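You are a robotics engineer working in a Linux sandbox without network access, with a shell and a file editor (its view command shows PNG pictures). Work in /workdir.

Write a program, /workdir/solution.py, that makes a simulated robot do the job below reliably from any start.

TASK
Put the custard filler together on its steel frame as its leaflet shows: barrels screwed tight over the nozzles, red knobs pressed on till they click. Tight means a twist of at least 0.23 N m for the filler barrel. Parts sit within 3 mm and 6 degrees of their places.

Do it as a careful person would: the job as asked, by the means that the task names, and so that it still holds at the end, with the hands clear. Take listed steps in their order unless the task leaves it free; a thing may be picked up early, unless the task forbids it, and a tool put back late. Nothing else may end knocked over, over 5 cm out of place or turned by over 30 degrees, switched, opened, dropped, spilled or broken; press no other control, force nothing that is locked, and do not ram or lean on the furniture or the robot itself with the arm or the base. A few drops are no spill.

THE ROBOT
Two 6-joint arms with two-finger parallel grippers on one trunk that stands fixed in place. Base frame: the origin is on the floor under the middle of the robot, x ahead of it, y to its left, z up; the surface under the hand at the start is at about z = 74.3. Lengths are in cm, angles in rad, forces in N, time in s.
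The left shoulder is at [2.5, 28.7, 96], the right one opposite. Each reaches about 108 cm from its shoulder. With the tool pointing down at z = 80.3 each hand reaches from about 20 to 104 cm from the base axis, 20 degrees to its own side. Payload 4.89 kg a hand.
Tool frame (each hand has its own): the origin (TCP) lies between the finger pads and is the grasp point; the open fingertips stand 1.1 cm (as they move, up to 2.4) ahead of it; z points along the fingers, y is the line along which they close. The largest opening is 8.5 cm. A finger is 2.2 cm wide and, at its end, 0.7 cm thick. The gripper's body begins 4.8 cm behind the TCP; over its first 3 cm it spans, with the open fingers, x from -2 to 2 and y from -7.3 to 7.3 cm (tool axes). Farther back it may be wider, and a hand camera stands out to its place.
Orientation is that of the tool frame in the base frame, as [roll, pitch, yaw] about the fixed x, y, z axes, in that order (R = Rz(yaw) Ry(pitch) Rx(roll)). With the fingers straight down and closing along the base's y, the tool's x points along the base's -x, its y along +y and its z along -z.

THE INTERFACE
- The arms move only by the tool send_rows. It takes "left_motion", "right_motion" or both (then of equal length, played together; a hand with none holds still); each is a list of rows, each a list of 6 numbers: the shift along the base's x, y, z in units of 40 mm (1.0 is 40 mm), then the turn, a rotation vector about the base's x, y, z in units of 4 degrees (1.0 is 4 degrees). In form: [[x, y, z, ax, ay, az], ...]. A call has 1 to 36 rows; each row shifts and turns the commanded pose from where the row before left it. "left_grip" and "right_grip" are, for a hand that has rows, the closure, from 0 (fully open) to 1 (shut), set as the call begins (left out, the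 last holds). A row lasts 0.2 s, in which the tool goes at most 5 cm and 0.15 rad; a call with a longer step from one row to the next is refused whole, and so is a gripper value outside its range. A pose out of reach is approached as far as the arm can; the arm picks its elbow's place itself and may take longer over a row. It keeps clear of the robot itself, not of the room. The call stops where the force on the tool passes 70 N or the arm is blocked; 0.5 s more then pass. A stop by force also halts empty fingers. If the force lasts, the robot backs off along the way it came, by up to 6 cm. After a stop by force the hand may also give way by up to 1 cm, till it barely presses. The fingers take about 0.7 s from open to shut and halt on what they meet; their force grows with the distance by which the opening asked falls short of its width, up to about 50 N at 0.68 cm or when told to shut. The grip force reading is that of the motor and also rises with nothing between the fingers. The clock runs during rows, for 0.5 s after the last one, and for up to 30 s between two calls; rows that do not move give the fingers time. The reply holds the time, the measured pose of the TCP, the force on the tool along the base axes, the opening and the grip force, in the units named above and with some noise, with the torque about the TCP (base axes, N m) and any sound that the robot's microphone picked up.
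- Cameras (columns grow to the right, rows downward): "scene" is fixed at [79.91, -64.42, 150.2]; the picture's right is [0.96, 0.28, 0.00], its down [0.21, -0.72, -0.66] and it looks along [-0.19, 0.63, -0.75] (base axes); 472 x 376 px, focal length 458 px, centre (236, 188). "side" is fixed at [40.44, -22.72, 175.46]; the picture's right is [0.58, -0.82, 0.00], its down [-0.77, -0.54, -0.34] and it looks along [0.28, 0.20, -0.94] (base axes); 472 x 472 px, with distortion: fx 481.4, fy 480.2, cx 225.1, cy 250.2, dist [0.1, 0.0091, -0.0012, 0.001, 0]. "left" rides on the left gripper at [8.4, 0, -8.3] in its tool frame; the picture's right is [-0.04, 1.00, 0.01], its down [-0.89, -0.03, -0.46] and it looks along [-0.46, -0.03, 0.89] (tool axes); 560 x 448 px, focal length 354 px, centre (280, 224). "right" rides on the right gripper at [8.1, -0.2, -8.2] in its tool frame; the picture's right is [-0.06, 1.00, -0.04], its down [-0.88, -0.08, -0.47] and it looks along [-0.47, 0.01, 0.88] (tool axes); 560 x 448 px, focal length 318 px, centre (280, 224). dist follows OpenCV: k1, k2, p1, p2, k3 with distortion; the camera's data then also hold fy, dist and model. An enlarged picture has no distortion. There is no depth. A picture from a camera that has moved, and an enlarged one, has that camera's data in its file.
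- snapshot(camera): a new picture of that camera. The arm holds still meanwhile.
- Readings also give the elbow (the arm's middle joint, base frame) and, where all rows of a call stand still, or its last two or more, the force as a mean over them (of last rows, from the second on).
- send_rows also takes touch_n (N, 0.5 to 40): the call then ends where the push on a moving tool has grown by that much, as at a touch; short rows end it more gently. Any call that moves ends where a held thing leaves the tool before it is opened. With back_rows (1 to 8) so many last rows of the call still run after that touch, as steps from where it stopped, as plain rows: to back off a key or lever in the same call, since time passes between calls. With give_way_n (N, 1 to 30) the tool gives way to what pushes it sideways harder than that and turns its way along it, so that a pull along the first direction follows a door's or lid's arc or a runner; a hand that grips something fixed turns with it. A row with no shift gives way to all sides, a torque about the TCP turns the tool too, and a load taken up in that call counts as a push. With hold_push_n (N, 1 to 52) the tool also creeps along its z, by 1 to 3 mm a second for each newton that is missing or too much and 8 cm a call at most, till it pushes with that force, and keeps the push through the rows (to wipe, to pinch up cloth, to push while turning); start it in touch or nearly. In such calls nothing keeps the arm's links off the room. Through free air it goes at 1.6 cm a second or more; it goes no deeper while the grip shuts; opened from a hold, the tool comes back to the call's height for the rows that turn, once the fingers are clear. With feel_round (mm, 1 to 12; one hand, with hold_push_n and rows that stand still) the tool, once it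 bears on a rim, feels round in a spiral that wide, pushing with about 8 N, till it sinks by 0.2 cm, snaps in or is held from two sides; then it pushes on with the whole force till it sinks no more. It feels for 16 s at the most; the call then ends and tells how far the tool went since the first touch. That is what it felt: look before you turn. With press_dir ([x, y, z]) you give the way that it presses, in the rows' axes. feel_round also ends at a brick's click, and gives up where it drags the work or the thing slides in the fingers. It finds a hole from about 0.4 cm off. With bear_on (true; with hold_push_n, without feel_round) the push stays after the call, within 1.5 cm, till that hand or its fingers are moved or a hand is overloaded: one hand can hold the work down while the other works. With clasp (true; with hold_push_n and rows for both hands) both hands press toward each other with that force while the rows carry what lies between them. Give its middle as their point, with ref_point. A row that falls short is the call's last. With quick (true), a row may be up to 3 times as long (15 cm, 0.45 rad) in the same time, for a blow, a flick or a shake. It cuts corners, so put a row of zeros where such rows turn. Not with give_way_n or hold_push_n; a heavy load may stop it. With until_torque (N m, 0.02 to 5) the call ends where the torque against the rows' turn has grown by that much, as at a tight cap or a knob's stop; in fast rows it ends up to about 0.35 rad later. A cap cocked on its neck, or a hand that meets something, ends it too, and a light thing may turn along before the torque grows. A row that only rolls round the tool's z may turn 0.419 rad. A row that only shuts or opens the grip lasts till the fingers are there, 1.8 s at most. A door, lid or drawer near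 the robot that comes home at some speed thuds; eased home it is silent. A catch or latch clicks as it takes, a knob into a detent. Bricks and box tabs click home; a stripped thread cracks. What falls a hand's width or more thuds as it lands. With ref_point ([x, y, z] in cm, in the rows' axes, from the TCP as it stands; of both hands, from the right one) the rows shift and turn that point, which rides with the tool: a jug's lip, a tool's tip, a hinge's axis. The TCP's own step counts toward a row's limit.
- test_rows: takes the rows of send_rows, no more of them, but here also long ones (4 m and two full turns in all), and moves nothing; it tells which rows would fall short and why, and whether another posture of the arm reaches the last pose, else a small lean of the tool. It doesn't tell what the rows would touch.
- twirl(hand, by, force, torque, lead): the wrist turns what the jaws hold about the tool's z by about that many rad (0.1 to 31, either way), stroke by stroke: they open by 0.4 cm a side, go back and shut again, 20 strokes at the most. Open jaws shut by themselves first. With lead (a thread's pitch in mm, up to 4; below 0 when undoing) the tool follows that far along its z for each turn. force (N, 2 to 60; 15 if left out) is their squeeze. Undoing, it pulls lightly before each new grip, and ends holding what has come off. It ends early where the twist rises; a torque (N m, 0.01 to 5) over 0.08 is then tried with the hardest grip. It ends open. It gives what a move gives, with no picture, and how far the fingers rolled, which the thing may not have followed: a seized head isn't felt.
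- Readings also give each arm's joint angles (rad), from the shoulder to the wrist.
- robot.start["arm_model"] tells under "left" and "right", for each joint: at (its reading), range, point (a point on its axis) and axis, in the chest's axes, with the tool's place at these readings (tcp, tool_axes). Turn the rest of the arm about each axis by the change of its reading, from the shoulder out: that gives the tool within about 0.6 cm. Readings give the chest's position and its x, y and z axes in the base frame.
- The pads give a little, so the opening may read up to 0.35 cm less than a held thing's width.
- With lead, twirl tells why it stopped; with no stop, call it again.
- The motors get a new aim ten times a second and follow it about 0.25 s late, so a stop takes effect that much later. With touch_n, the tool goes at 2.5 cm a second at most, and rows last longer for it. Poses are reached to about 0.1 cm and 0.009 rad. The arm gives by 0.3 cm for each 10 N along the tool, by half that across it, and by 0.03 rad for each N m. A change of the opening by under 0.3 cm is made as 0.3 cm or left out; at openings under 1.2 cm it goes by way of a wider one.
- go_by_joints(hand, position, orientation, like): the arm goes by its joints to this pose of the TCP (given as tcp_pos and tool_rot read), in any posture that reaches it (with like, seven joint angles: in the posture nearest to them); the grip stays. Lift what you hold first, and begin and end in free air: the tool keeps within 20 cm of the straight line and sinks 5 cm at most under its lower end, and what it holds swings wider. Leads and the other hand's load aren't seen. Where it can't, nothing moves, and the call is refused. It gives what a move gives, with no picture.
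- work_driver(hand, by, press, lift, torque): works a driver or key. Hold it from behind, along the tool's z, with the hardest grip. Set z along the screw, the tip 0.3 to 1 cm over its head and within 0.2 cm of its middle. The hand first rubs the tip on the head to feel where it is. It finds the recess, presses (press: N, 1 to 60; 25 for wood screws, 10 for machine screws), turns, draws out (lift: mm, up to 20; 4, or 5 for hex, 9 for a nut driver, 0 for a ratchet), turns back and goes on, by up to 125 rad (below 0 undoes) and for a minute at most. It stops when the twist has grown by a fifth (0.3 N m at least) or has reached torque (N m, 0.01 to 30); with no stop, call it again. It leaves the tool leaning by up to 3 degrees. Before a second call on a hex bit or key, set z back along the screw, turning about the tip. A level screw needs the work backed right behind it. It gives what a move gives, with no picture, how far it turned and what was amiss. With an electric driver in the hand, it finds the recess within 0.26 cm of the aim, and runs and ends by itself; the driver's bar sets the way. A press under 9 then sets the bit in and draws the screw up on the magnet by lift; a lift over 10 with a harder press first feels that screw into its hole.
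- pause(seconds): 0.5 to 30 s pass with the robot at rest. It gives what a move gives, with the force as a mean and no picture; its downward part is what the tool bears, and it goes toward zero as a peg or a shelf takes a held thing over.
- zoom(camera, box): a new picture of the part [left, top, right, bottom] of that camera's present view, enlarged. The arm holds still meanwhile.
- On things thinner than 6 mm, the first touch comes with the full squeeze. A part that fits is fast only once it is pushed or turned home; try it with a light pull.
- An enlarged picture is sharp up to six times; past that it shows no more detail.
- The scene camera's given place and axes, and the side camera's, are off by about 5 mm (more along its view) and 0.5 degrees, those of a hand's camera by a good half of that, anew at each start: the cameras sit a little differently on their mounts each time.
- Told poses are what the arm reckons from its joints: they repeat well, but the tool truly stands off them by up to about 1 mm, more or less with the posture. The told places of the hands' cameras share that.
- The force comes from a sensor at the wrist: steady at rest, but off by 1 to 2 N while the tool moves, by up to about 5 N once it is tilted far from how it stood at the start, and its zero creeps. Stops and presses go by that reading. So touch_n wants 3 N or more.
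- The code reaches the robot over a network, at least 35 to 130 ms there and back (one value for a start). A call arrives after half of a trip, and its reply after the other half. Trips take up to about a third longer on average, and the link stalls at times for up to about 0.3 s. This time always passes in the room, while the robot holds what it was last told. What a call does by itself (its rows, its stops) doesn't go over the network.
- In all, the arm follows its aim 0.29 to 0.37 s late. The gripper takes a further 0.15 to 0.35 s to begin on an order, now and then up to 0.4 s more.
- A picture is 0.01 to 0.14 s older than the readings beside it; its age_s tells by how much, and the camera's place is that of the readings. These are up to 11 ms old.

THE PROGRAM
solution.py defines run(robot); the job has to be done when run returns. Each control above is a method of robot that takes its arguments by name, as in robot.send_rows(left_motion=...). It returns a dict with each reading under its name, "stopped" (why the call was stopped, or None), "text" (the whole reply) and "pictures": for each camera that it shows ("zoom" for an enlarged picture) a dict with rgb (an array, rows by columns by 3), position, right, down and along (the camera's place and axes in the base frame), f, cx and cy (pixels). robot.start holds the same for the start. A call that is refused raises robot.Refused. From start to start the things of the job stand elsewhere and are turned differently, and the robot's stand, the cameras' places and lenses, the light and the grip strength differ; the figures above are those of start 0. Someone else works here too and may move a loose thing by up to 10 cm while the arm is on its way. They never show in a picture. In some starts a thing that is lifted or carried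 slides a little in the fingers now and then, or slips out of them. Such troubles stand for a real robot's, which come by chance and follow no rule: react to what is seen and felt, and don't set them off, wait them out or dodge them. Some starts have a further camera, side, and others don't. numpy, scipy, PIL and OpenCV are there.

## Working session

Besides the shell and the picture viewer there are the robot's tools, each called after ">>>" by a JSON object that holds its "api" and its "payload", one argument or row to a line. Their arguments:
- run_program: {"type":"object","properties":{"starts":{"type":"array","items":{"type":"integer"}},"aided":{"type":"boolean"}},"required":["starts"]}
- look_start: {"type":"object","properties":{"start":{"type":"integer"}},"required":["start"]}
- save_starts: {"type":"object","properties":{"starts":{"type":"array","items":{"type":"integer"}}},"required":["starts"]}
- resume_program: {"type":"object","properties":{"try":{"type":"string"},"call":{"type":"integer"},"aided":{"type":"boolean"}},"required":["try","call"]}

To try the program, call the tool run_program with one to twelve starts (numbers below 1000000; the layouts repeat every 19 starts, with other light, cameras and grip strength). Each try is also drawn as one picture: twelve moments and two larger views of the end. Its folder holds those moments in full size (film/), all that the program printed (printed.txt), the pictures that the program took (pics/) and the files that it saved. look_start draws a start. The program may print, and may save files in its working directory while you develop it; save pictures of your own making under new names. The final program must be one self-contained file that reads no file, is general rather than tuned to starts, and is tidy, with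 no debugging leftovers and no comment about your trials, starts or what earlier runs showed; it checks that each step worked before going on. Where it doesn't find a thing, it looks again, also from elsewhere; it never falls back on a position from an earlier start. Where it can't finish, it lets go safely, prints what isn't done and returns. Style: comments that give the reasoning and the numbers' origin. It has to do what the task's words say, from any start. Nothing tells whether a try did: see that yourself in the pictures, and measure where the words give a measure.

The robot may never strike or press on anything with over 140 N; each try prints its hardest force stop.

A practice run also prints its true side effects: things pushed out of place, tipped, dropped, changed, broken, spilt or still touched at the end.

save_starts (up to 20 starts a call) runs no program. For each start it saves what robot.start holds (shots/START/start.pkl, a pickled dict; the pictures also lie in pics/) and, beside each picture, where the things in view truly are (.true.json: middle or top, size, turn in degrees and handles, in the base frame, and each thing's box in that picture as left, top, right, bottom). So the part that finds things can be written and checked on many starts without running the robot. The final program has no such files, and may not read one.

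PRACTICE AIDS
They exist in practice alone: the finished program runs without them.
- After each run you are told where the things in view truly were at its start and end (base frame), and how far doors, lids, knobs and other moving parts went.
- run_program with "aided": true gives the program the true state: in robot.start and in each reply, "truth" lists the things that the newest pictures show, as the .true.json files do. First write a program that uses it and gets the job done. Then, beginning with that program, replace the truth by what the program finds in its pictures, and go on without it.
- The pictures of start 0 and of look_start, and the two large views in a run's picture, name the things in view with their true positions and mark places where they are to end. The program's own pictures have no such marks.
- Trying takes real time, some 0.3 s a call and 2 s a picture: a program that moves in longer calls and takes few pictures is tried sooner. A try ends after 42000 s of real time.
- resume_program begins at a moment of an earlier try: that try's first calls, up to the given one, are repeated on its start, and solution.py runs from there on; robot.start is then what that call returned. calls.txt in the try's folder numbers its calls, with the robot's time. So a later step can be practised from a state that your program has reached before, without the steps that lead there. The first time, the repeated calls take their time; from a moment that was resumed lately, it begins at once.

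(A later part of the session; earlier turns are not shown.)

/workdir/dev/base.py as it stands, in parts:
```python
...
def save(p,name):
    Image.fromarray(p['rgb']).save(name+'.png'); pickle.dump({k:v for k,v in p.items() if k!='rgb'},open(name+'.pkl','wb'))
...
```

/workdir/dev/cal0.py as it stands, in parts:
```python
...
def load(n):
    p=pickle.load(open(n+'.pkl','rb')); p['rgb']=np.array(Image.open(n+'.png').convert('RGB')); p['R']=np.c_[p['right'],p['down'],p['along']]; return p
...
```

>>> {"api": "run_program", "payload": {
  "starts": [10,11,12,13,14,15,16,17,18,20,23,27],
  "aided": true
}}

```text
start 10: the program ran to its end; ended at 97 s after 73 calls; force stops 0; side effects: none; picture: runs/010_start10/film.png
truly, at the start (base frame, cm): push bar middle [54.5, 20.3, 76.9], turned -102.0 degrees; steel nozzle middle [71.0, 21.9, 77.1], turned 157.0 degrees; white piston middle [72.2, -4.4, 79.5], turned -11.0 degrees; steel nozzle middle [80.5, 45.6, 77.1], turned -62.0 degrees; white piston middle [41.9, 18.0, 79.5], turned -31.0 degrees; steel nozzle middle [80.6, 19.7, 77.1], turned 61.0 degrees; white piston middle [71.1, 11.3, 79.5], turned 68.0 degrees; filler barrel middle [57.7, 54.1, 76.9], turned 122.0 degrees; red knob middle [75.9, 10.5, 75.9], turned 151.0 degrees; filler barrel middle [63.3, 46.1, 76.9], turned -40.0 degrees; red knob middle [56.0, -0.7, 75.9], turned 145.0 degrees; filler barrel middle [40.5, 26.7, 76.9], turned 96.0 degrees; red knob middle [52.2, 4.7, 75.9], turned -168.0 degrees; nozzle rack middle [59.5, 36.3, 76.4], turned -119.0 degrees; small nylon mould middle [53.8, -15.3, 76.7], turned -112.0 degrees; bar rest middle [54.5, 20.3, 75.6], turned -102.0 degrees
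truly, at the end (base frame, cm): push bar middle [54.5, 20.3, 76.9], turned -102.0 degrees; steel nozzle middle [71.0, 21.9, 77.1], turned 157.0 degrees; white piston middle [72.2, -4.4, 79.5], turned -11.0 degrees; steel nozzle middle [80.5, 45.6, 77.1], turned -62.0 degrees; white piston middle [41.9, 18.0, 79.5], turned -31.0 degrees; steel nozzle middle [80.6, 19.7, 77.1], turned 61.0 degrees; white piston middle [71.1, 11.3, 79.5], turned 68.0 degrees; filler barrel middle [57.7, 54.1, 76.9], turned 122.0 degrees; red knob middle [75.9, 10.5, 75.9], turned 151.0 degrees; filler barrel middle [63.3, 46.1, 76.9], turned -40.0 degrees; red knob middle [56.0, -0.7, 75.9], turned 145.0 degrees; filler barrel middle [40.5, 26.7, 76.9], turned 96.0 degrees; red knob middle [52.2, 4.7, 75.9], turned -168.0 degrees; steel ejector pin middle [78.2, -36.1, 77.4], turned -90.0 degrees; small nylon mould middle [71.4, -26.8, 76.7], turned -118.0 degrees; steel ejector pin middle [73.4, -36.1, 77.4], turned -90.0 degrees
[64.9  16.02 74.3 ] 1.0
real 69 cpu 2 {'test_rows': 4, 'send_rows': 53, 'zoom': 11} views 23

start 11: the program ran to its end; ended at 103 s after 73 calls; force stops 0; side effects: none; picture: runs/010_start11/film.png
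truly, at the start (base frame, cm): push bar middle [55.4, 28.5, 76.8], turned -60.0 degrees; steel nozzle middle [77.8, 35.2, 77.2], turned -50.0 degrees; white piston middle [66.7, 12.9, 79.6], turned -136.0 degrees; steel nozzle middle [74.6, 26.9, 77.2], turned 97.0 degrees; white piston middle [78.7, 18.5, 79.6], turned -1.0 degrees; steel nozzle middle [61.4, 55.7, 77.2], turned 120.0 degrees; white piston middle [73.0, 35.8, 79.6], turned 175.0 degrees; filler barrel middle [67.4, 66.3, 77.0], turned -29.0 degrees; red knob middle [43.8, 27.7, 75.9], turned 41.0 degrees; filler barrel middle [75.4, 48.7, 77.0], turned -13.0 degrees; red knob middle [87.4, 9.0, 75.9], turned 159.0 degrees; filler barrel middle [44.4, 38.8, 77.0], turned 103.0 degrees; red knob middle [79.3, 39.4, 75.9], turned 34.0 degrees; small nylon mould middle [70.5, 0.4, 76.5], turned -51.0 degrees; small nylon mould middle [70.0, -8.3, 76.5], turned -79.0 degrees; small nylon mould middle [63.3, -14.7, 76.5], turned -122.0 degrees
truly, at the end (base frame, cm): push bar middle [55.4, 28.5, 76.8], turned -60.0 degrees; steel nozzle middle [77.8, 35.2, 77.2], turned -50.0 degrees; white piston middle [66.7, 12.9, 79.6], turned -136.0 degrees; steel nozzle middle [74.6, 26.9, 77.2], turned 97.0 degrees; white piston middle [78.7, 18.5, 79.6], turned -1.0 degrees; steel nozzle middle [61.4, 55.7, 77.2], turned 120.0 degrees; white piston middle [73.0, 35.8, 79.6], turned 175.0 degrees; filler barrel middle [67.4, 66.3, 77.0], turned -29.0 degrees; red knob middle [43.8, 27.7, 75.9], turned 41.0 degrees; filler barrel middle [75.4, 48.7, 77.0], turned -13.0 degrees; red knob middle [87.4, 9.0, 75.9], turned 159.0 degrees; filler barrel middle [44.4, 38.8, 77.0], turned 103.0 degrees; red knob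 middle [79.3, 39.4, 75.9], turned 34.0 degrees; small nylon mould middle [83.1, -8.9, 76.5], turned -125.0 degrees; small nylon mould middle [79.7, 1.2, 76.5], turned -115.0 degrees; steel ejector pin middle [87.9, -19.6, 77.1], turned -73.0 degrees
[68.05 29.66 74.05] 1.04
real 70 cpu 2 {'test_rows': 4, 'send_rows': 53, 'zoom': 12} views 23

start 12: the program ran to its end; ended at 99 s after 73 calls; force stops 0; side effects: none; picture: runs/010_start12/film.png
truly, at the start (base frame, cm): push bar middle [61.5, 6.1, 76.4], turned -79.0 degrees; steel nozzle middle [65.0, 22.5, 76.8], turned 89.0 degrees; white piston middle [68.9, 17.2, 79.2], turned -91.0 degrees; steel nozzle middle [50.5, 12.9, 76.8], turned 12.0 degrees; white piston middle [80.5, 10.2, 79.2], turned 87.0 degrees; steel nozzle middle [55.9, 16.4, 76.8], turned 28.0 degrees; white piston middle [50.0, -13.9, 79.2], turned -124.0 degrees; filler barrel middle [50.9, 41.1, 76.6], turned -12.0 degrees; red knob middle [55.1, -4.5, 75.5], turned -4.0 degrees; filler barrel middle [83.1, 19.2, 76.6], turned -145.0 degrees; red knob middle [50.4, 6.3, 75.5], turned 58.0 degrees; filler barrel middle [75.7, 36.7, 76.6], turned 25.0 degrees; red knob middle [64.8, -8.4, 75.5], turned 157.0 degrees; small nylon mould middle [70.3, -17.3, 76.2], turned -101.0 degrees; small nylon mould middle [57.2, -20.5, 76.2], turned -78.0 degrees; small nylon mould middle [68.7, -31.2, 76.2], turned -83.0 degrees
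truly, at the end (base frame, cm): push bar middle [61.5, 6.1, 76.4], turned -79.0 degrees; steel nozzle middle [65.0, 22.5, 76.8], turned 89.0 degrees; white piston middle [68.9, 17.2, 79.2], turned -91.0 degrees; steel nozzle middle [50.5, 12.9, 76.8], turned 12.0 degrees; white piston middle [80.5, 10.2, 79.2], turned 87.0 degrees; steel nozzle middle [55.9, 16.4, 76.8], turned 28.0 degrees; white piston middle [50.0, -13.9, 79.2], turned -124.0 degrees; filler barrel middle [50.9, 41.1, 76.6], turned -12.0 degrees; red knob middle [55.1, -4.5, 75.5], turned -4.0 degrees; filler barrel middle [83.1, 19.2, 76.6], turned -145.0 degrees; red knob middle [50.4, 6.3, 75.5], turned 58.0 degrees; filler barrel middle [75.7, 36.7, 76.6], turned 25.0 degrees; red knob middle [64.8, -8.4, 75.5], turned 157.0 degrees; small nylon mould middle [82.4, -24.9, 76.2], turned -89.0 degrees; small nylon mould middle [80.8, -34.9, 76.2], turned -144.0 degrees; small nylon mould middle [68.7, -31.2, 76.2], turned -83.0 degrees
[73.3  12.32 74.18] 1.02
real 67 cpu 2 {'test_rows': 4, 'send_rows': 49, 'zoom': 13} views 23

start 13: the program ran to its end; ended at 100 s after 73 calls; force stops 0; side effects: none; picture: runs/010_start13/film.png
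truly, at the start (base frame, cm): push bar middle [70.0, 30.6, 76.3], turned -91.0 degrees; steel nozzle middle [71.5, 64.2, 76.5], turned -176.0 degrees; white piston middle [88.9, 33.1, 78.9], turned 150.0 degrees; steel nozzle middle [90.5, 49.2, 76.5], turned -66.0 degrees; white piston middle [91.7, 17.6, 78.9], turned -160.0 degrees; steel nozzle middle [63.3, 60.7, 76.5], turned -48.0 degrees; white piston middle [76.9, 31.3, 78.9], turned -164.0 degrees; filler barrel middle [58.8, 49.6, 76.3], turned -136.0 degrees; red knob middle [75.5, 9.9, 75.3], turned -149.0 degrees; filler barrel middle [55.8, 34.3, 76.3], turned 172.0 degrees; red knob middle [94.3, 23.9, 75.3], turned 171.0 degrees; filler barrel middle [91.7, 58.0, 76.3], turned 130.0 degrees; red knob middle [99.0, 13.8, 75.3], turned 107.0 degrees; small nylon mould middle [78.0, 0.9, 76.0], turned -42.0 degrees; small nylon mould middle [77.2, -9.3, 76.0], turned -61.0 degrees; nozzle rack middle [75.5, 54.7, 75.8], turned -69.0 degrees
truly, at the end (base frame, cm): push bar middle [70.0, 30.6, 76.3], turned -91.0 degrees; steel nozzle middle [71.5, 64.2, 76.5], turned -176.0 degrees; white piston middle [88.9, 33.1, 78.9], turned 150.0 degrees; steel nozzle middle [90.5, 49.2, 76.5], turned -66.0 degrees; white piston middle [91.7, 17.6, 78.9], turned -160.0 degrees; steel nozzle middle [63.3, 60.7, 76.5], turned -48.0 degrees; white piston middle [76.9, 31.3, 78.9], turned -164.0 degrees; filler barrel middle [58.8, 49.6, 76.3], turned -136.0 degrees; red knob middle [75.5, 9.9, 75.3], turned -149.0 degrees; filler barrel middle [55.8, 34.3, 76.3], turned 172.0 degrees; red knob middle [94.3, 23.9, 75.3], turned 171.0 degrees; filler barrel middle [91.7, 58.0, 76.3], turned 130.0 degrees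; red knob middle [99.0, 13.8, 75.3], turned 107.0 degrees; steel ejector pin middle [91.4, -17.1, 76.6], turned -77.0 degrees; small nylon mould middle [91.0, -8.9, 76.0], turned -77.0 degrees; steel ejector pin middle [87.0, -18.1, 76.6], turned -77.0 degrees
[82.75 34.51 74.3 ] 1.0
real 66 cpu 2 {'test_rows': 4, 'send_rows': 50, 'zoom': 12} views 23

start 14: the program ran to its end; ended at 95 s after 73 calls; force stops 0; side effects: none; picture: runs/010_start14/film.png
truly, at the start (base frame, cm): push bar middle [58.2, 15.4, 77.0], turned -128.0 degrees; steel nozzle middle [60.1, 39.1, 77.3], turned 140.0 degrees; white piston middle [47.1, 10.1, 79.8], turned -113.0 degrees; steel nozzle middle [75.6, -0.5, 77.3], turned 60.0 degrees; white piston middle [83.9, -15.4, 79.8], turned -144.0 degrees; steel nozzle middle [78.3, 13.0, 77.3], turned -113.0 degrees; white piston middle [67.2, -6.6, 79.8], turned -53.0 degrees; filler barrel middle [71.9, 45.1, 77.1], turned 114.0 degrees; red knob middle [67.7, -15.8, 76.0], turned 148.0 degrees; filler barrel middle [77.2, 37.8, 77.1], turned 17.0 degrees; red knob middle [54.5, -6.3, 76.0], turned 14.0 degrees; filler barrel middle [81.1, 22.0, 77.1], turned 96.0 degrees; red knob middle [52.6, 3.4, 76.0], turned -138.0 degrees; nozzle rack middle [63.2, 28.6, 76.5], turned -92.0 degrees; small nylon mould middle [54.6, -18.7, 76.6], turned -141.0 degrees; small nylon mould middle [65.5, -22.1, 76.6], turned -81.0 degrees
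truly, at the end (base frame, cm): push bar middle [58.2, 15.4, 77.0], turned -128.0 degrees; steel nozzle middle [60.1, 39.1, 77.3], turned 140.0 degrees; white piston middle [47.1, 10.1, 79.8], turned -113.0 degrees; steel nozzle middle [75.6, -0.5, 77.3], turned 60.0 degrees; white piston middle [83.9, -15.4, 79.8], turned -144.0 degrees; steel nozzle middle [78.3, 13.0, 77.3], turned -113.0 degrees; white piston middle [67.2, -6.6, 79.8], turned -53.0 degrees; filler barrel middle [71.9, 45.1, 77.1], turned 114.0 degrees; red knob middle [67.7, -15.8, 76.0], turned 148.0 degrees; filler barrel middle [77.2, 37.8, 77.1], turned 17.0 degrees; red knob middle [54.5, -6.3, 76.0], turned 14.0 degrees; filler barrel middle [81.1, 22.0, 77.1], turned 96.0 degrees; red knob middle [52.6, 3.4, 76.0], turned -138.0 degrees; small nylon mould middle [73.8, -25.0, 76.6], turned -107.0 degrees; small nylon mould middle [71.7, -33.8, 76.6], turned -79.0 degrees; small nylon mould middle [65.5, -22.1, 76.6], turned -81.0 degrees
[69.7  12.24 73.93] 1.06
real 67 cpu 2 {'test_rows': 3, 'send_rows': 51, 'zoom': 12} views 23

start 15: the program ran to its end; ended at 100 s after 73 calls; force stops 0; side effects: none; picture: runs/010_start15/film.png
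truly, at the start (base frame, cm): push bar middle [64.9, 14.9, 76.7], turned -88.0 degrees; steel nozzle middle [53.6, 31.1, 77.0], turned 58.0 degrees; white piston middle [84.0, -1.9, 79.3], turned 99.0 degrees; steel nozzle middle [66.7, -8.5, 77.0], turned -46.0 degrees; white piston middle [47.6, 17.6, 79.3], turned 112.0 degrees; steel nozzle middle [89.5, 23.8, 77.0], turned 165.0 degrees; white piston middle [48.5, -6.7, 79.3], turned 30.0 degrees; filler barrel middle [70.6, 46.2, 76.7], turned -108.0 degrees; red knob middle [77.4, -18.5, 75.7], turned 99.0 degrees; filler barrel middle [51.9, 7.0, 76.7], turned 16.0 degrees; red knob middle [59.2, -2.6, 75.7], turned -145.0 degrees; filler barrel middle [50.7, 41.8, 76.7], turned 40.0 degrees; red knob middle [68.2, -12.1, 75.7], turned 111.0 degrees; small nylon mould middle [69.8, -24.8, 76.5], turned -93.0 degrees; small nylon mould middle [60.8, -29.2, 76.5], turned -52.0 degrees; small nylon mould middle [69.2, -33.8, 76.5], turned -93.0 degrees
truly, at the end (base frame, cm): push bar middle [64.9, 14.9, 76.7], turned -88.0 degrees; steel nozzle middle [53.6, 31.1, 77.0], turned 58.0 degrees; white piston middle [84.0, -1.9, 79.3], turned 99.0 degrees; steel nozzle middle [66.7, -8.5, 77.0], turned -46.0 degrees; white piston middle [47.6, 17.6, 79.3], turned 112.0 degrees; steel nozzle middle [89.5, 23.8, 77.0], turned 165.0 degrees; white piston middle [48.5, -6.7, 79.3], turned 30.0 degrees; filler barrel middle [70.6, 46.2, 76.7], turned -108.0 degrees; red knob middle [77.4, -18.5, 75.7], turned 99.0 degrees; filler barrel middle [51.9, 7.0, 76.7], turned 16.0 degrees; red knob middle [59.2, -2.6, 75.7], turned -145.0 degrees; filler barrel middle [50.7, 41.8, 76.7], turned 40.0 degrees; red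 knob middle [68.2, -12.1, 75.7], turned 111.0 degrees; small nylon mould middle [81.1, -24.3, 76.5], turned -89.0 degrees; small nylon mould middle [80.2, -33.7, 76.5], turned -76.0 degrees; steel ejector pin middle [76.3, -41.2, 77.1], turned -81.0 degrees
[73.6  10.03 74.3 ] 1.0
real 70 cpu 2 {'test_rows': 3, 'send_rows': 54, 'zoom': 11} views 23

start 16: the program ran to its end; ended at 101 s after 73 calls; force stops 0; side effects: none; picture: runs/010_start16/film.png
truly, at the start (base frame, cm): push bar middle [57.2, 10.3, 75.7], turned -82.0 degrees; steel nozzle middle [78.4, 10.0, 75.9], turned 15.0 degrees; white piston middle [65.8, 6.2, 78.4], turned 140.0 degrees; steel nozzle middle [84.0, 4.6, 75.9], turned 35.0 degrees; white piston middle [78.6, -4.7, 78.4], turned -82.0 degrees; steel nozzle middle [50.4, 19.3, 75.9], turned 45.0 degrees; white piston middle [84.3, 14.0, 78.4], turned -93.0 degrees; filler barrel middle [54.1, 35.2, 75.7], turned -109.0 degrees; red knob middle [61.6, -15.6, 74.7], turned 111.0 degrees; filler barrel middle [84.1, 22.2, 75.7], turned 157.0 degrees; red knob middle [69.9, -11.8, 74.7], turned 9.0 degrees; filler barrel middle [70.0, 35.2, 75.7], turned -97.0 degrees; red knob middle [52.4, 4.6, 74.7], turned -140.0 degrees; nozzle rack middle [70.2, 25.9, 75.2], turned -91.0 degrees; bar rest middle [59.1, 9.0, 74.4], turned -96.0 degrees; small nylon mould middle [66.9, -22.0, 75.3], turned -117.0 degrees
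truly, at the end (base frame, cm): push bar middle [57.2, 10.3, 75.7], turned -82.0 degrees; steel nozzle middle [78.4, 10.0, 75.9], turned 15.0 degrees; white piston middle [65.8, 6.2, 78.4], turned 140.0 degrees; steel nozzle middle [84.0, 4.6, 75.9], turned 35.0 degrees; white piston middle [78.6, -4.7, 78.4], turned -82.0 degrees; steel nozzle middle [50.4, 19.3, 75.9], turned 45.0 degrees; white piston middle [84.3, 14.0, 78.4], turned -93.0 degrees; filler barrel middle [54.1, 35.2, 75.7], turned -109.0 degrees; red knob middle [61.6, -15.6, 74.7], turned 111.0 degrees; filler barrel middle [84.1, 22.2, 75.7], turned 157.0 degrees; red knob middle [69.9, -11.8, 74.7], turned 9.0 degrees; filler barrel middle [70.0, 35.2, 75.7], turned -97.0 degrees; red knob middle [52.4, 4.6, 74.7], turned -140.0 degrees; small nylon mould middle [77.6, -32.4, 75.3], turned -64.0 degrees; small nylon mould middle [79.9, -23.8, 75.3], turned -55.0 degrees; steel ejector pin middle [73.9, -44.8, 75.9], turned -89.0 degrees
[72.25  8.85 74.18] 1.02
real 68 cpu 2 {'test_rows': 4, 'send_rows': 50, 'zoom': 13} views 23

start 17: the program ran to its end; ended at 97 s after 74 calls; force stops 0; side effects: none; picture: runs/010_start17/film.png
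truly, at the start (base frame, cm): push bar middle [64.2, 31.3, 76.8], turned -106.0 degrees; steel nozzle middle [67.7, 5.0, 77.1], turned 53.0 degrees; white piston middle [51.9, 17.3, 79.5], turned -154.0 degrees; steel nozzle middle [93.3, 44.3, 77.1], turned -15.0 degrees; white piston middle [86.8, 23.5, 79.5], turned -45.0 degrees; steel nozzle middle [91.2, 35.8, 77.1], turned 59.0 degrees; white piston middle [63.9, 10.6, 79.5], turned 165.0 degrees; filler barrel middle [80.6, 59.8, 76.8], turned 150.0 degrees; red knob middle [87.2, 19.2, 75.8], turned 164.0 degrees; filler barrel middle [88.3, 51.8, 76.8], turned 18.0 degrees; red knob middle [78.1, 12.7, 75.8], turned 159.0 degrees; filler barrel middle [56.4, 42.5, 76.8], turned 1.0 degrees; red knob middle [84.1, 30.8, 75.8], turned 136.0 degrees; small nylon mould middle [56.6, -7.3, 76.5], turned -67.0 degrees; small nylon mould middle [61.5, -14.9, 76.5], turned -99.0 degrees; small nylon mould middle [72.2, -4.3, 76.5], turned -93.0 degrees
truly, at the end (base frame, cm): push bar middle [64.2, 31.3, 76.8], turned -106.0 degrees; steel nozzle middle [67.7, 5.0, 77.1], turned 53.0 degrees; white piston middle [51.9, 17.3, 79.5], turned -154.0 degrees; steel nozzle middle [93.3, 44.3, 77.1], turned -15.0 degrees; white piston middle [86.8, 23.5, 79.5], turned -45.0 degrees; steel nozzle middle [91.2, 35.8, 77.1], turned 59.0 degrees; white piston middle [63.9, 10.6, 79.5], turned 165.0 degrees; filler barrel middle [80.6, 59.8, 76.8], turned 150.0 degrees; red knob middle [87.2, 19.2, 75.8], turned 164.0 degrees; filler barrel middle [88.3, 51.8, 76.8], turned 18.0 degrees; red knob middle [78.1, 12.7, 75.8], turned 159.0 degrees; filler barrel middle [56.4, 42.5, 76.8], turned 1.0 degrees; red knob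 middle [84.1, 30.8, 75.8], turned 136.0 degrees; small nylon mould middle [82.6, -14.6, 76.5], turned -96.0 degrees; steel ejector pin middle [81.0, -26.3, 77.1], turned -99.0 degrees; steel ejector pin middle [76.4, -25.5, 77.1], turned -99.0 degrees
[79.3  26.92 74.18] 1.02
real 70 cpu 2 {'test_rows': 3, 'send_rows': 55, 'zoom': 11} views 23

start 18: the program ran to its end; ended at 99 s after 73 calls; force stops 0; side effects: none; picture: runs/010_start18/film.png
truly, at the start (base frame, cm): push bar middle [59.7, 1.3, 75.2], turned -34.0 degrees; steel nozzle middle [52.0, 12.0, 75.8], turned -58.0 degrees; white piston middle [73.1, -10.1, 78.3], turned 70.0 degrees; steel nozzle middle [68.9, -14.7, 75.8], turned -170.0 degrees; white piston middle [59.4, -16.1, 78.3], turned -120.0 degrees; steel nozzle middle [53.1, 30.2, 75.8], turned 3.0 degrees; white piston middle [49.8, -3.2, 78.3], turned 91.0 degrees; filler barrel middle [85.1, 30.1, 75.5], turned -15.0 degrees; red knob middle [52.3, -18.2, 74.4], turned -28.0 degrees; filler barrel middle [57.2, 37.7, 75.5], turned -57.0 degrees; red knob middle [77.3, -7.5, 74.4], turned 136.0 degrees; filler barrel middle [69.6, 32.3, 75.5], turned -83.0 degrees; red knob middle [77.8, 8.3, 74.4], turned 147.0 degrees; small nylon mould middle [65.6, -28.9, 75.2], turned -96.0 degrees; small nylon mould middle [52.8, -26.0, 75.2], turned -90.0 degrees; nozzle rack middle [66.3, 21.5, 75.4], turned -89.0 degrees
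truly, at the end (base frame, cm): push bar middle [59.7, 1.3, 75.2], turned -34.0 degrees; steel nozzle middle [52.0, 12.0, 75.8], turned -58.0 degrees; white piston middle [73.1, -10.1, 78.3], turned 70.0 degrees; steel nozzle middle [68.9, -14.7, 75.8], turned -170.0 degrees; white piston middle [59.4, -16.1, 78.3], turned -120.0 degrees; steel nozzle middle [53.1, 30.2, 75.8], turned 3.0 degrees; white piston middle [49.8, -3.2, 78.3], turned 91.0 degrees; filler barrel middle [85.1, 30.1, 75.5], turned -15.0 degrees; red knob middle [52.3, -18.2, 74.4], turned -28.0 degrees; filler barrel middle [57.2, 37.7, 75.5], turned -57.0 degrees; red knob middle [77.3, -7.5, 74.4], turned 136.0 degrees; filler barrel middle [69.6, 32.3, 75.5], turned -83.0 degrees; red knob middle [77.8, 8.3, 74.4], turned 147.0 degrees; small nylon mould middle [78.9, -38.1, 75.2], turned -67.0 degrees; steel ejector pin middle [74.9, -49.3, 75.8], turned -104.0 degrees; steel ejector pin middle [70.3, -48.2, 75.8], turned -104.0 degrees
[70.9   5.91 74.05] 1.04
real 68 cpu 2 {'test_rows': 3, 'send_rows': 51, 'zoom': 12} views 23

start 20: the program ran to its end; ended at 101 s after 73 calls; force stops 0; side effects: none; picture: runs/010_start20/film.png
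truly, at the start (base frame, cm): push bar middle [66.4, 1.8, 76.5], turned -121.0 degrees; steel nozzle middle [67.8, 35.6, 76.7], turned -41.0 degrees; white piston middle [87.1, 20.8, 79.2], turned -179.0 degrees; steel nozzle middle [67.6, 16.1, 76.7], turned -175.0 degrees; white piston middle [74.6, -11.6, 79.2], turned -60.0 degrees; steel nozzle middle [60.1, 23.8, 76.7], turned -52.0 degrees; white piston middle [51.0, -3.7, 79.2], turned -19.0 degrees; filler barrel middle [56.0, 2.8, 76.5], turned -50.0 degrees; red knob middle [63.8, -11.9, 75.4], turned 4.0 degrees; filler barrel middle [85.7, 7.4, 76.5], turned -2.0 degrees; red knob middle [78.1, -14.9, 75.4], turned -178.0 degrees; filler barrel middle [97.4, 42.4, 76.5], turned -10.0 degrees; red knob middle [88.1, -8.3, 75.4], turned 67.0 degrees; small nylon mould middle [73.6, -32.3, 76.2], turned -88.0 degrees; small nylon mould middle [68.0, -22.3, 76.2], turned -102.0 degrees; steel ejector pin middle [67.7, -42.9, 76.9], turned -91.0 degrees
truly, at the end (base frame, cm): push bar middle [66.4, 1.8, 76.5], turned -121.0 degrees; steel nozzle middle [67.8, 35.6, 76.7], turned -41.0 degrees; white piston middle [87.1, 20.8, 79.2], turned -179.0 degrees; steel nozzle middle [67.6, 16.1, 76.7], turned -175.0 degrees; white piston middle [74.6, -11.6, 79.2], turned -60.0 degrees; steel nozzle middle [60.1, 23.8, 76.7], turned -52.0 degrees; white piston middle [51.0, -3.7, 79.2], turned -19.0 degrees; filler barrel middle [56.0, 2.8, 76.5], turned -50.0 degrees; red knob middle [63.8, -11.9, 75.4], turned 4.0 degrees; filler barrel middle [85.7, 7.4, 76.5], turned -2.0 degrees; red knob middle [78.1, -14.9, 75.4], turned -178.0 degrees; filler barrel middle [97.4, 42.4, 76.5], turned -10.0 degrees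; red knob middle [88.1, -8.3, 75.4], turned 67.0 degrees; small nylon mould middle [83.3, -33.3, 76.2], turned -52.0 degrees; small nylon mould middle [85.3, -22.4, 76.2], turned -86.0 degrees; steel ejector pin middle [82.1, -43.2, 76.9], turned -91.0 degrees
[76.75  9.21 74.18] 1.02
real 68 cpu 2 {'test_rows': 4, 'send_rows': 51, 'zoom': 12} views 23

start 23: the program ran to its end; ended at 100 s after 73 calls; force stops 0; side effects: none; picture: runs/010_start23/film.png
truly, at the start (base frame, cm): push bar middle [57.7, 35.8, 75.1], turned 87.0 degrees; steel nozzle middle [55.6, 62.3, 75.4], turned 147.0 degrees; white piston middle [48.4, 29.7, 77.8], turned 21.0 degrees; steel nozzle middle [59.6, 73.5, 75.4], turned -21.0 degrees; white piston middle [73.2, 14.1, 77.8], turned 6.0 degrees; steel nozzle middle [74.8, 36.5, 75.4], turned -129.0 degrees; white piston middle [53.9, 4.8, 77.8], turned -118.0 degrees; filler barrel middle [44.7, 50.9, 75.2], turned -80.0 degrees; red knob middle [41.5, 25.3, 74.1], turned -161.0 degrees; filler barrel middle [38.7, 63.6, 75.2], turned -84.0 degrees; red knob middle [50.4, 20.1, 74.1], turned 27.0 degrees; filler barrel middle [47.8, 36.6, 75.2], turned 26.0 degrees; red knob middle [59.7, 20.1, 74.1], turned -160.0 degrees; small nylon mould middle [60.2, 0.7, 74.9], turned -126.0 degrees; nozzle rack middle [61.5, 56.8, 74.6], turned -63.0 degrees; small nylon mould middle [62.5, -9.3, 74.9], turned -90.0 degrees
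truly, at the end (base frame, cm): push bar middle [57.7, 35.8, 75.1], turned 87.0 degrees; steel nozzle middle [55.6, 62.3, 75.4], turned 147.0 degrees; white piston middle [48.4, 29.7, 77.8], turned 21.0 degrees; steel nozzle middle [59.6, 73.5, 75.4], turned -21.0 degrees; white piston middle [73.2, 14.1, 77.8], turned 6.0 degrees; steel nozzle middle [74.8, 36.5, 75.4], turned -129.0 degrees; white piston middle [53.9, 4.8, 77.8], turned -118.0 degrees; filler barrel middle [44.7, 50.9, 75.2], turned -80.0 degrees; red knob middle [41.5, 25.3, 74.1], turned -161.0 degrees; filler barrel middle [38.7, 63.6, 75.2], turned -84.0 degrees; red knob middle [50.4, 20.1, 74.1], turned 27.0 degrees; filler barrel middle [47.8, 36.6, 75.2], turned 26.0 degrees; red knob middle [59.7, 20.1, 74.1], turned -160.0 degrees; small nylon mould middle [81.6, -5.4, 74.9], turned -124.0 degrees; steel ejector pin middle [81.6, -15.9, 75.5], turned -83.0 degrees; steel ejector pin middle [77.1, -16.4, 75.5], turned -83.0 degrees
[68.35 34.73 74.42] 0.9800000000000001
real 69 cpu 2 {'test_rows': 4, 'send_rows': 52, 'zoom': 12} views 23

start 27: the program ran to its end; ended at 98 s after 74 calls; force stops 0; side effects: none; picture: runs/010_start27/film.png
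truly, at the start (base frame, cm): push bar middle [74.1, 5.3, 75.3], turned 91.0 degrees; steel nozzle middle [93.2, 24.8, 75.7], turned -100.0 degrees; white piston middle [91.2, -1.6, 78.2], turned -130.0 degrees; steel nozzle middle [63.2, 39.0, 75.7], turned -65.0 degrees; white piston middle [93.8, 5.5, 78.2], turned 153.0 degrees; steel nozzle middle [77.1, 32.4, 75.7], turned 45.0 degrees; white piston middle [89.3, -10.7, 78.2], turned -44.0 degrees; filler barrel middle [104.9, 37.0, 75.5], turned -1.0 degrees; red knob middle [69.8, -9.9, 74.4], turned 162.0 degrees; filler barrel middle [65.3, 9.6, 75.5], turned 83.0 degrees; red knob middle [68.8, -18.0, 74.4], turned -6.0 degrees; filler barrel middle [56.3, 28.6, 75.5], turned 176.0 degrees; red knob middle [78.8, -13.2, 74.4], turned 161.0 degrees; nozzle rack middle [76.8, 23.6, 74.9], turned -78.0 degrees; small nylon mould middle [66.2, -25.4, 75.1], turned -131.0 degrees; bar rest middle [74.6, 7.4, 74.0], turned -78.0 degrees
truly, at the end (base frame, cm): push bar middle [74.1, 5.3, 75.3], turned 91.0 degrees; steel nozzle middle [93.2, 24.8, 75.7], turned -100.0 degrees; white piston middle [91.2, -1.6, 78.2], turned -130.0 degrees; steel nozzle middle [63.2, 39.0, 75.7], turned -65.0 degrees; white piston middle [93.8, 5.5, 78.2], turned 153.0 degrees; steel nozzle middle [77.1, 32.4, 75.7], turned 45.0 degrees; white piston middle [89.3, -10.7, 78.2], turned -44.0 degrees; filler barrel middle [104.9, 37.0, 75.5], turned -1.0 degrees; red knob middle [69.8, -9.9, 74.4], turned 162.0 degrees; filler barrel middle [65.3, 9.6, 75.5], turned 83.0 degrees; red knob middle [68.8, -18.0, 74.4], turned -6.0 degrees; filler barrel middle [56.3, 28.6, 75.5], turned 176.0 degrees; red knob middle [78.8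, -13.2, 74.4], turned 161.0 degrees; small nylon mould middle [87.0, -34.4, 75.1], turned -35.0 degrees; small nylon mould middle [80.7, -25.2, 75.1], turned -61.0 degrees; small nylon mould middle [77.0, -37.2, 75.1], turned -97.0 degrees
[82.    7.24 74.05] 1.04
real 74 cpu 2 {'test_rows': 3, 'send_rows': 59, 'zoom': 11} views 23
```

```bash
cd /workdir
python3 - <<'E'
import glob,json,numpy as np
from PIL import Image
ds=sorted(glob.glob('runs/009_*'))+sorted(glob.glob('runs/010_*'))[:9]+['runs/008_start0']
M=Image.new('RGB',(5*400,4*320))
for j,d in enumerate(ds):
    f=sorted(glob.glob(d+'/pics/*zoom.png'))[0]
    M.paste(Image.open(f).resize((400,320)),((j%5)*400,(j//5)*320))
    s=json.load(open(d+'/pics/000_scene.json'))
    print(d,np.round(s['position']),np.round(s['along'],2),s['f'],s.get('dist'), s.get('width'),s.get('height'))
M.save('pics/m1.png')
E
```

```text
runs/009_start1 [ 92. -42. 160.] [-0.24  0.57 -0.78] 434.6 None None None
runs/009_start2 [ 87. -65. 153.] [-0.22  0.81 -0.54] 516.5 None None None
runs/009_start3 [ 21. -24. 159.] [ 0.33  0.59 -0.74] 497.5 None None None
runs/009_start4 [ 98. -14. 148.] [-0.49  0.55 -0.68] 414.7 None None None
runs/009_start5 [ 77. -40. 149.] [-0.16  0.67 -0.73] 458.5 None None None
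runs/009_start6 [ 17. -59. 139.] [ 0.43  0.7  -0.57] 432.3 None None None
runs/009_start7 [ 70. -60. 139.] [-0.1   0.82 -0.57] 489.7 None None None
runs/009_start8 [ 62. -49. 161.] [ 0.09  0.62 -0.78] 441.2 None None None
runs/009_start9 [ 98. -48. 171.] [-0.34  0.64 -0.69] 516.5 None None None
runs/010_start10 [ 90. -28. 151.] [-0.28  0.59 -0.76] 431.6 None None None
runs/010_start11 [100. -25. 147.] [-0.41  0.61 -0.68] 382.9 None None None
runs/010_start12 [ 10. -45. 191.] [ 0.39  0.44 -0.81] 516.5 None None None
runs/010_start13 [ 65. -19. 166.] [ 0.05  0.55 -0.83] 411.9 None None None
runs/010_start14 [ 76. -47. 153.] [-0.16  0.63 -0.76] 426.0 None None None
runs/010_start15 [ 93. -54. 138.] [-0.36  0.67 -0.64] 407.8 None None None
runs/010_start16 [ 85. -42. 150.] [-0.23  0.6  -0.77] 475.5 None None None
runs/010_start17 [ 92. -47. 183.] [-0.17  0.6  -0.78] 516.5 None None None
runs/010_start18 [ 17. -25. 159.] [ 0.39  0.42 -0.82] 454.2 None None None
runs/008_start0 [ 80. -64. 150.] [-0.19  0.63 -0.75] 457.6 None None None
```

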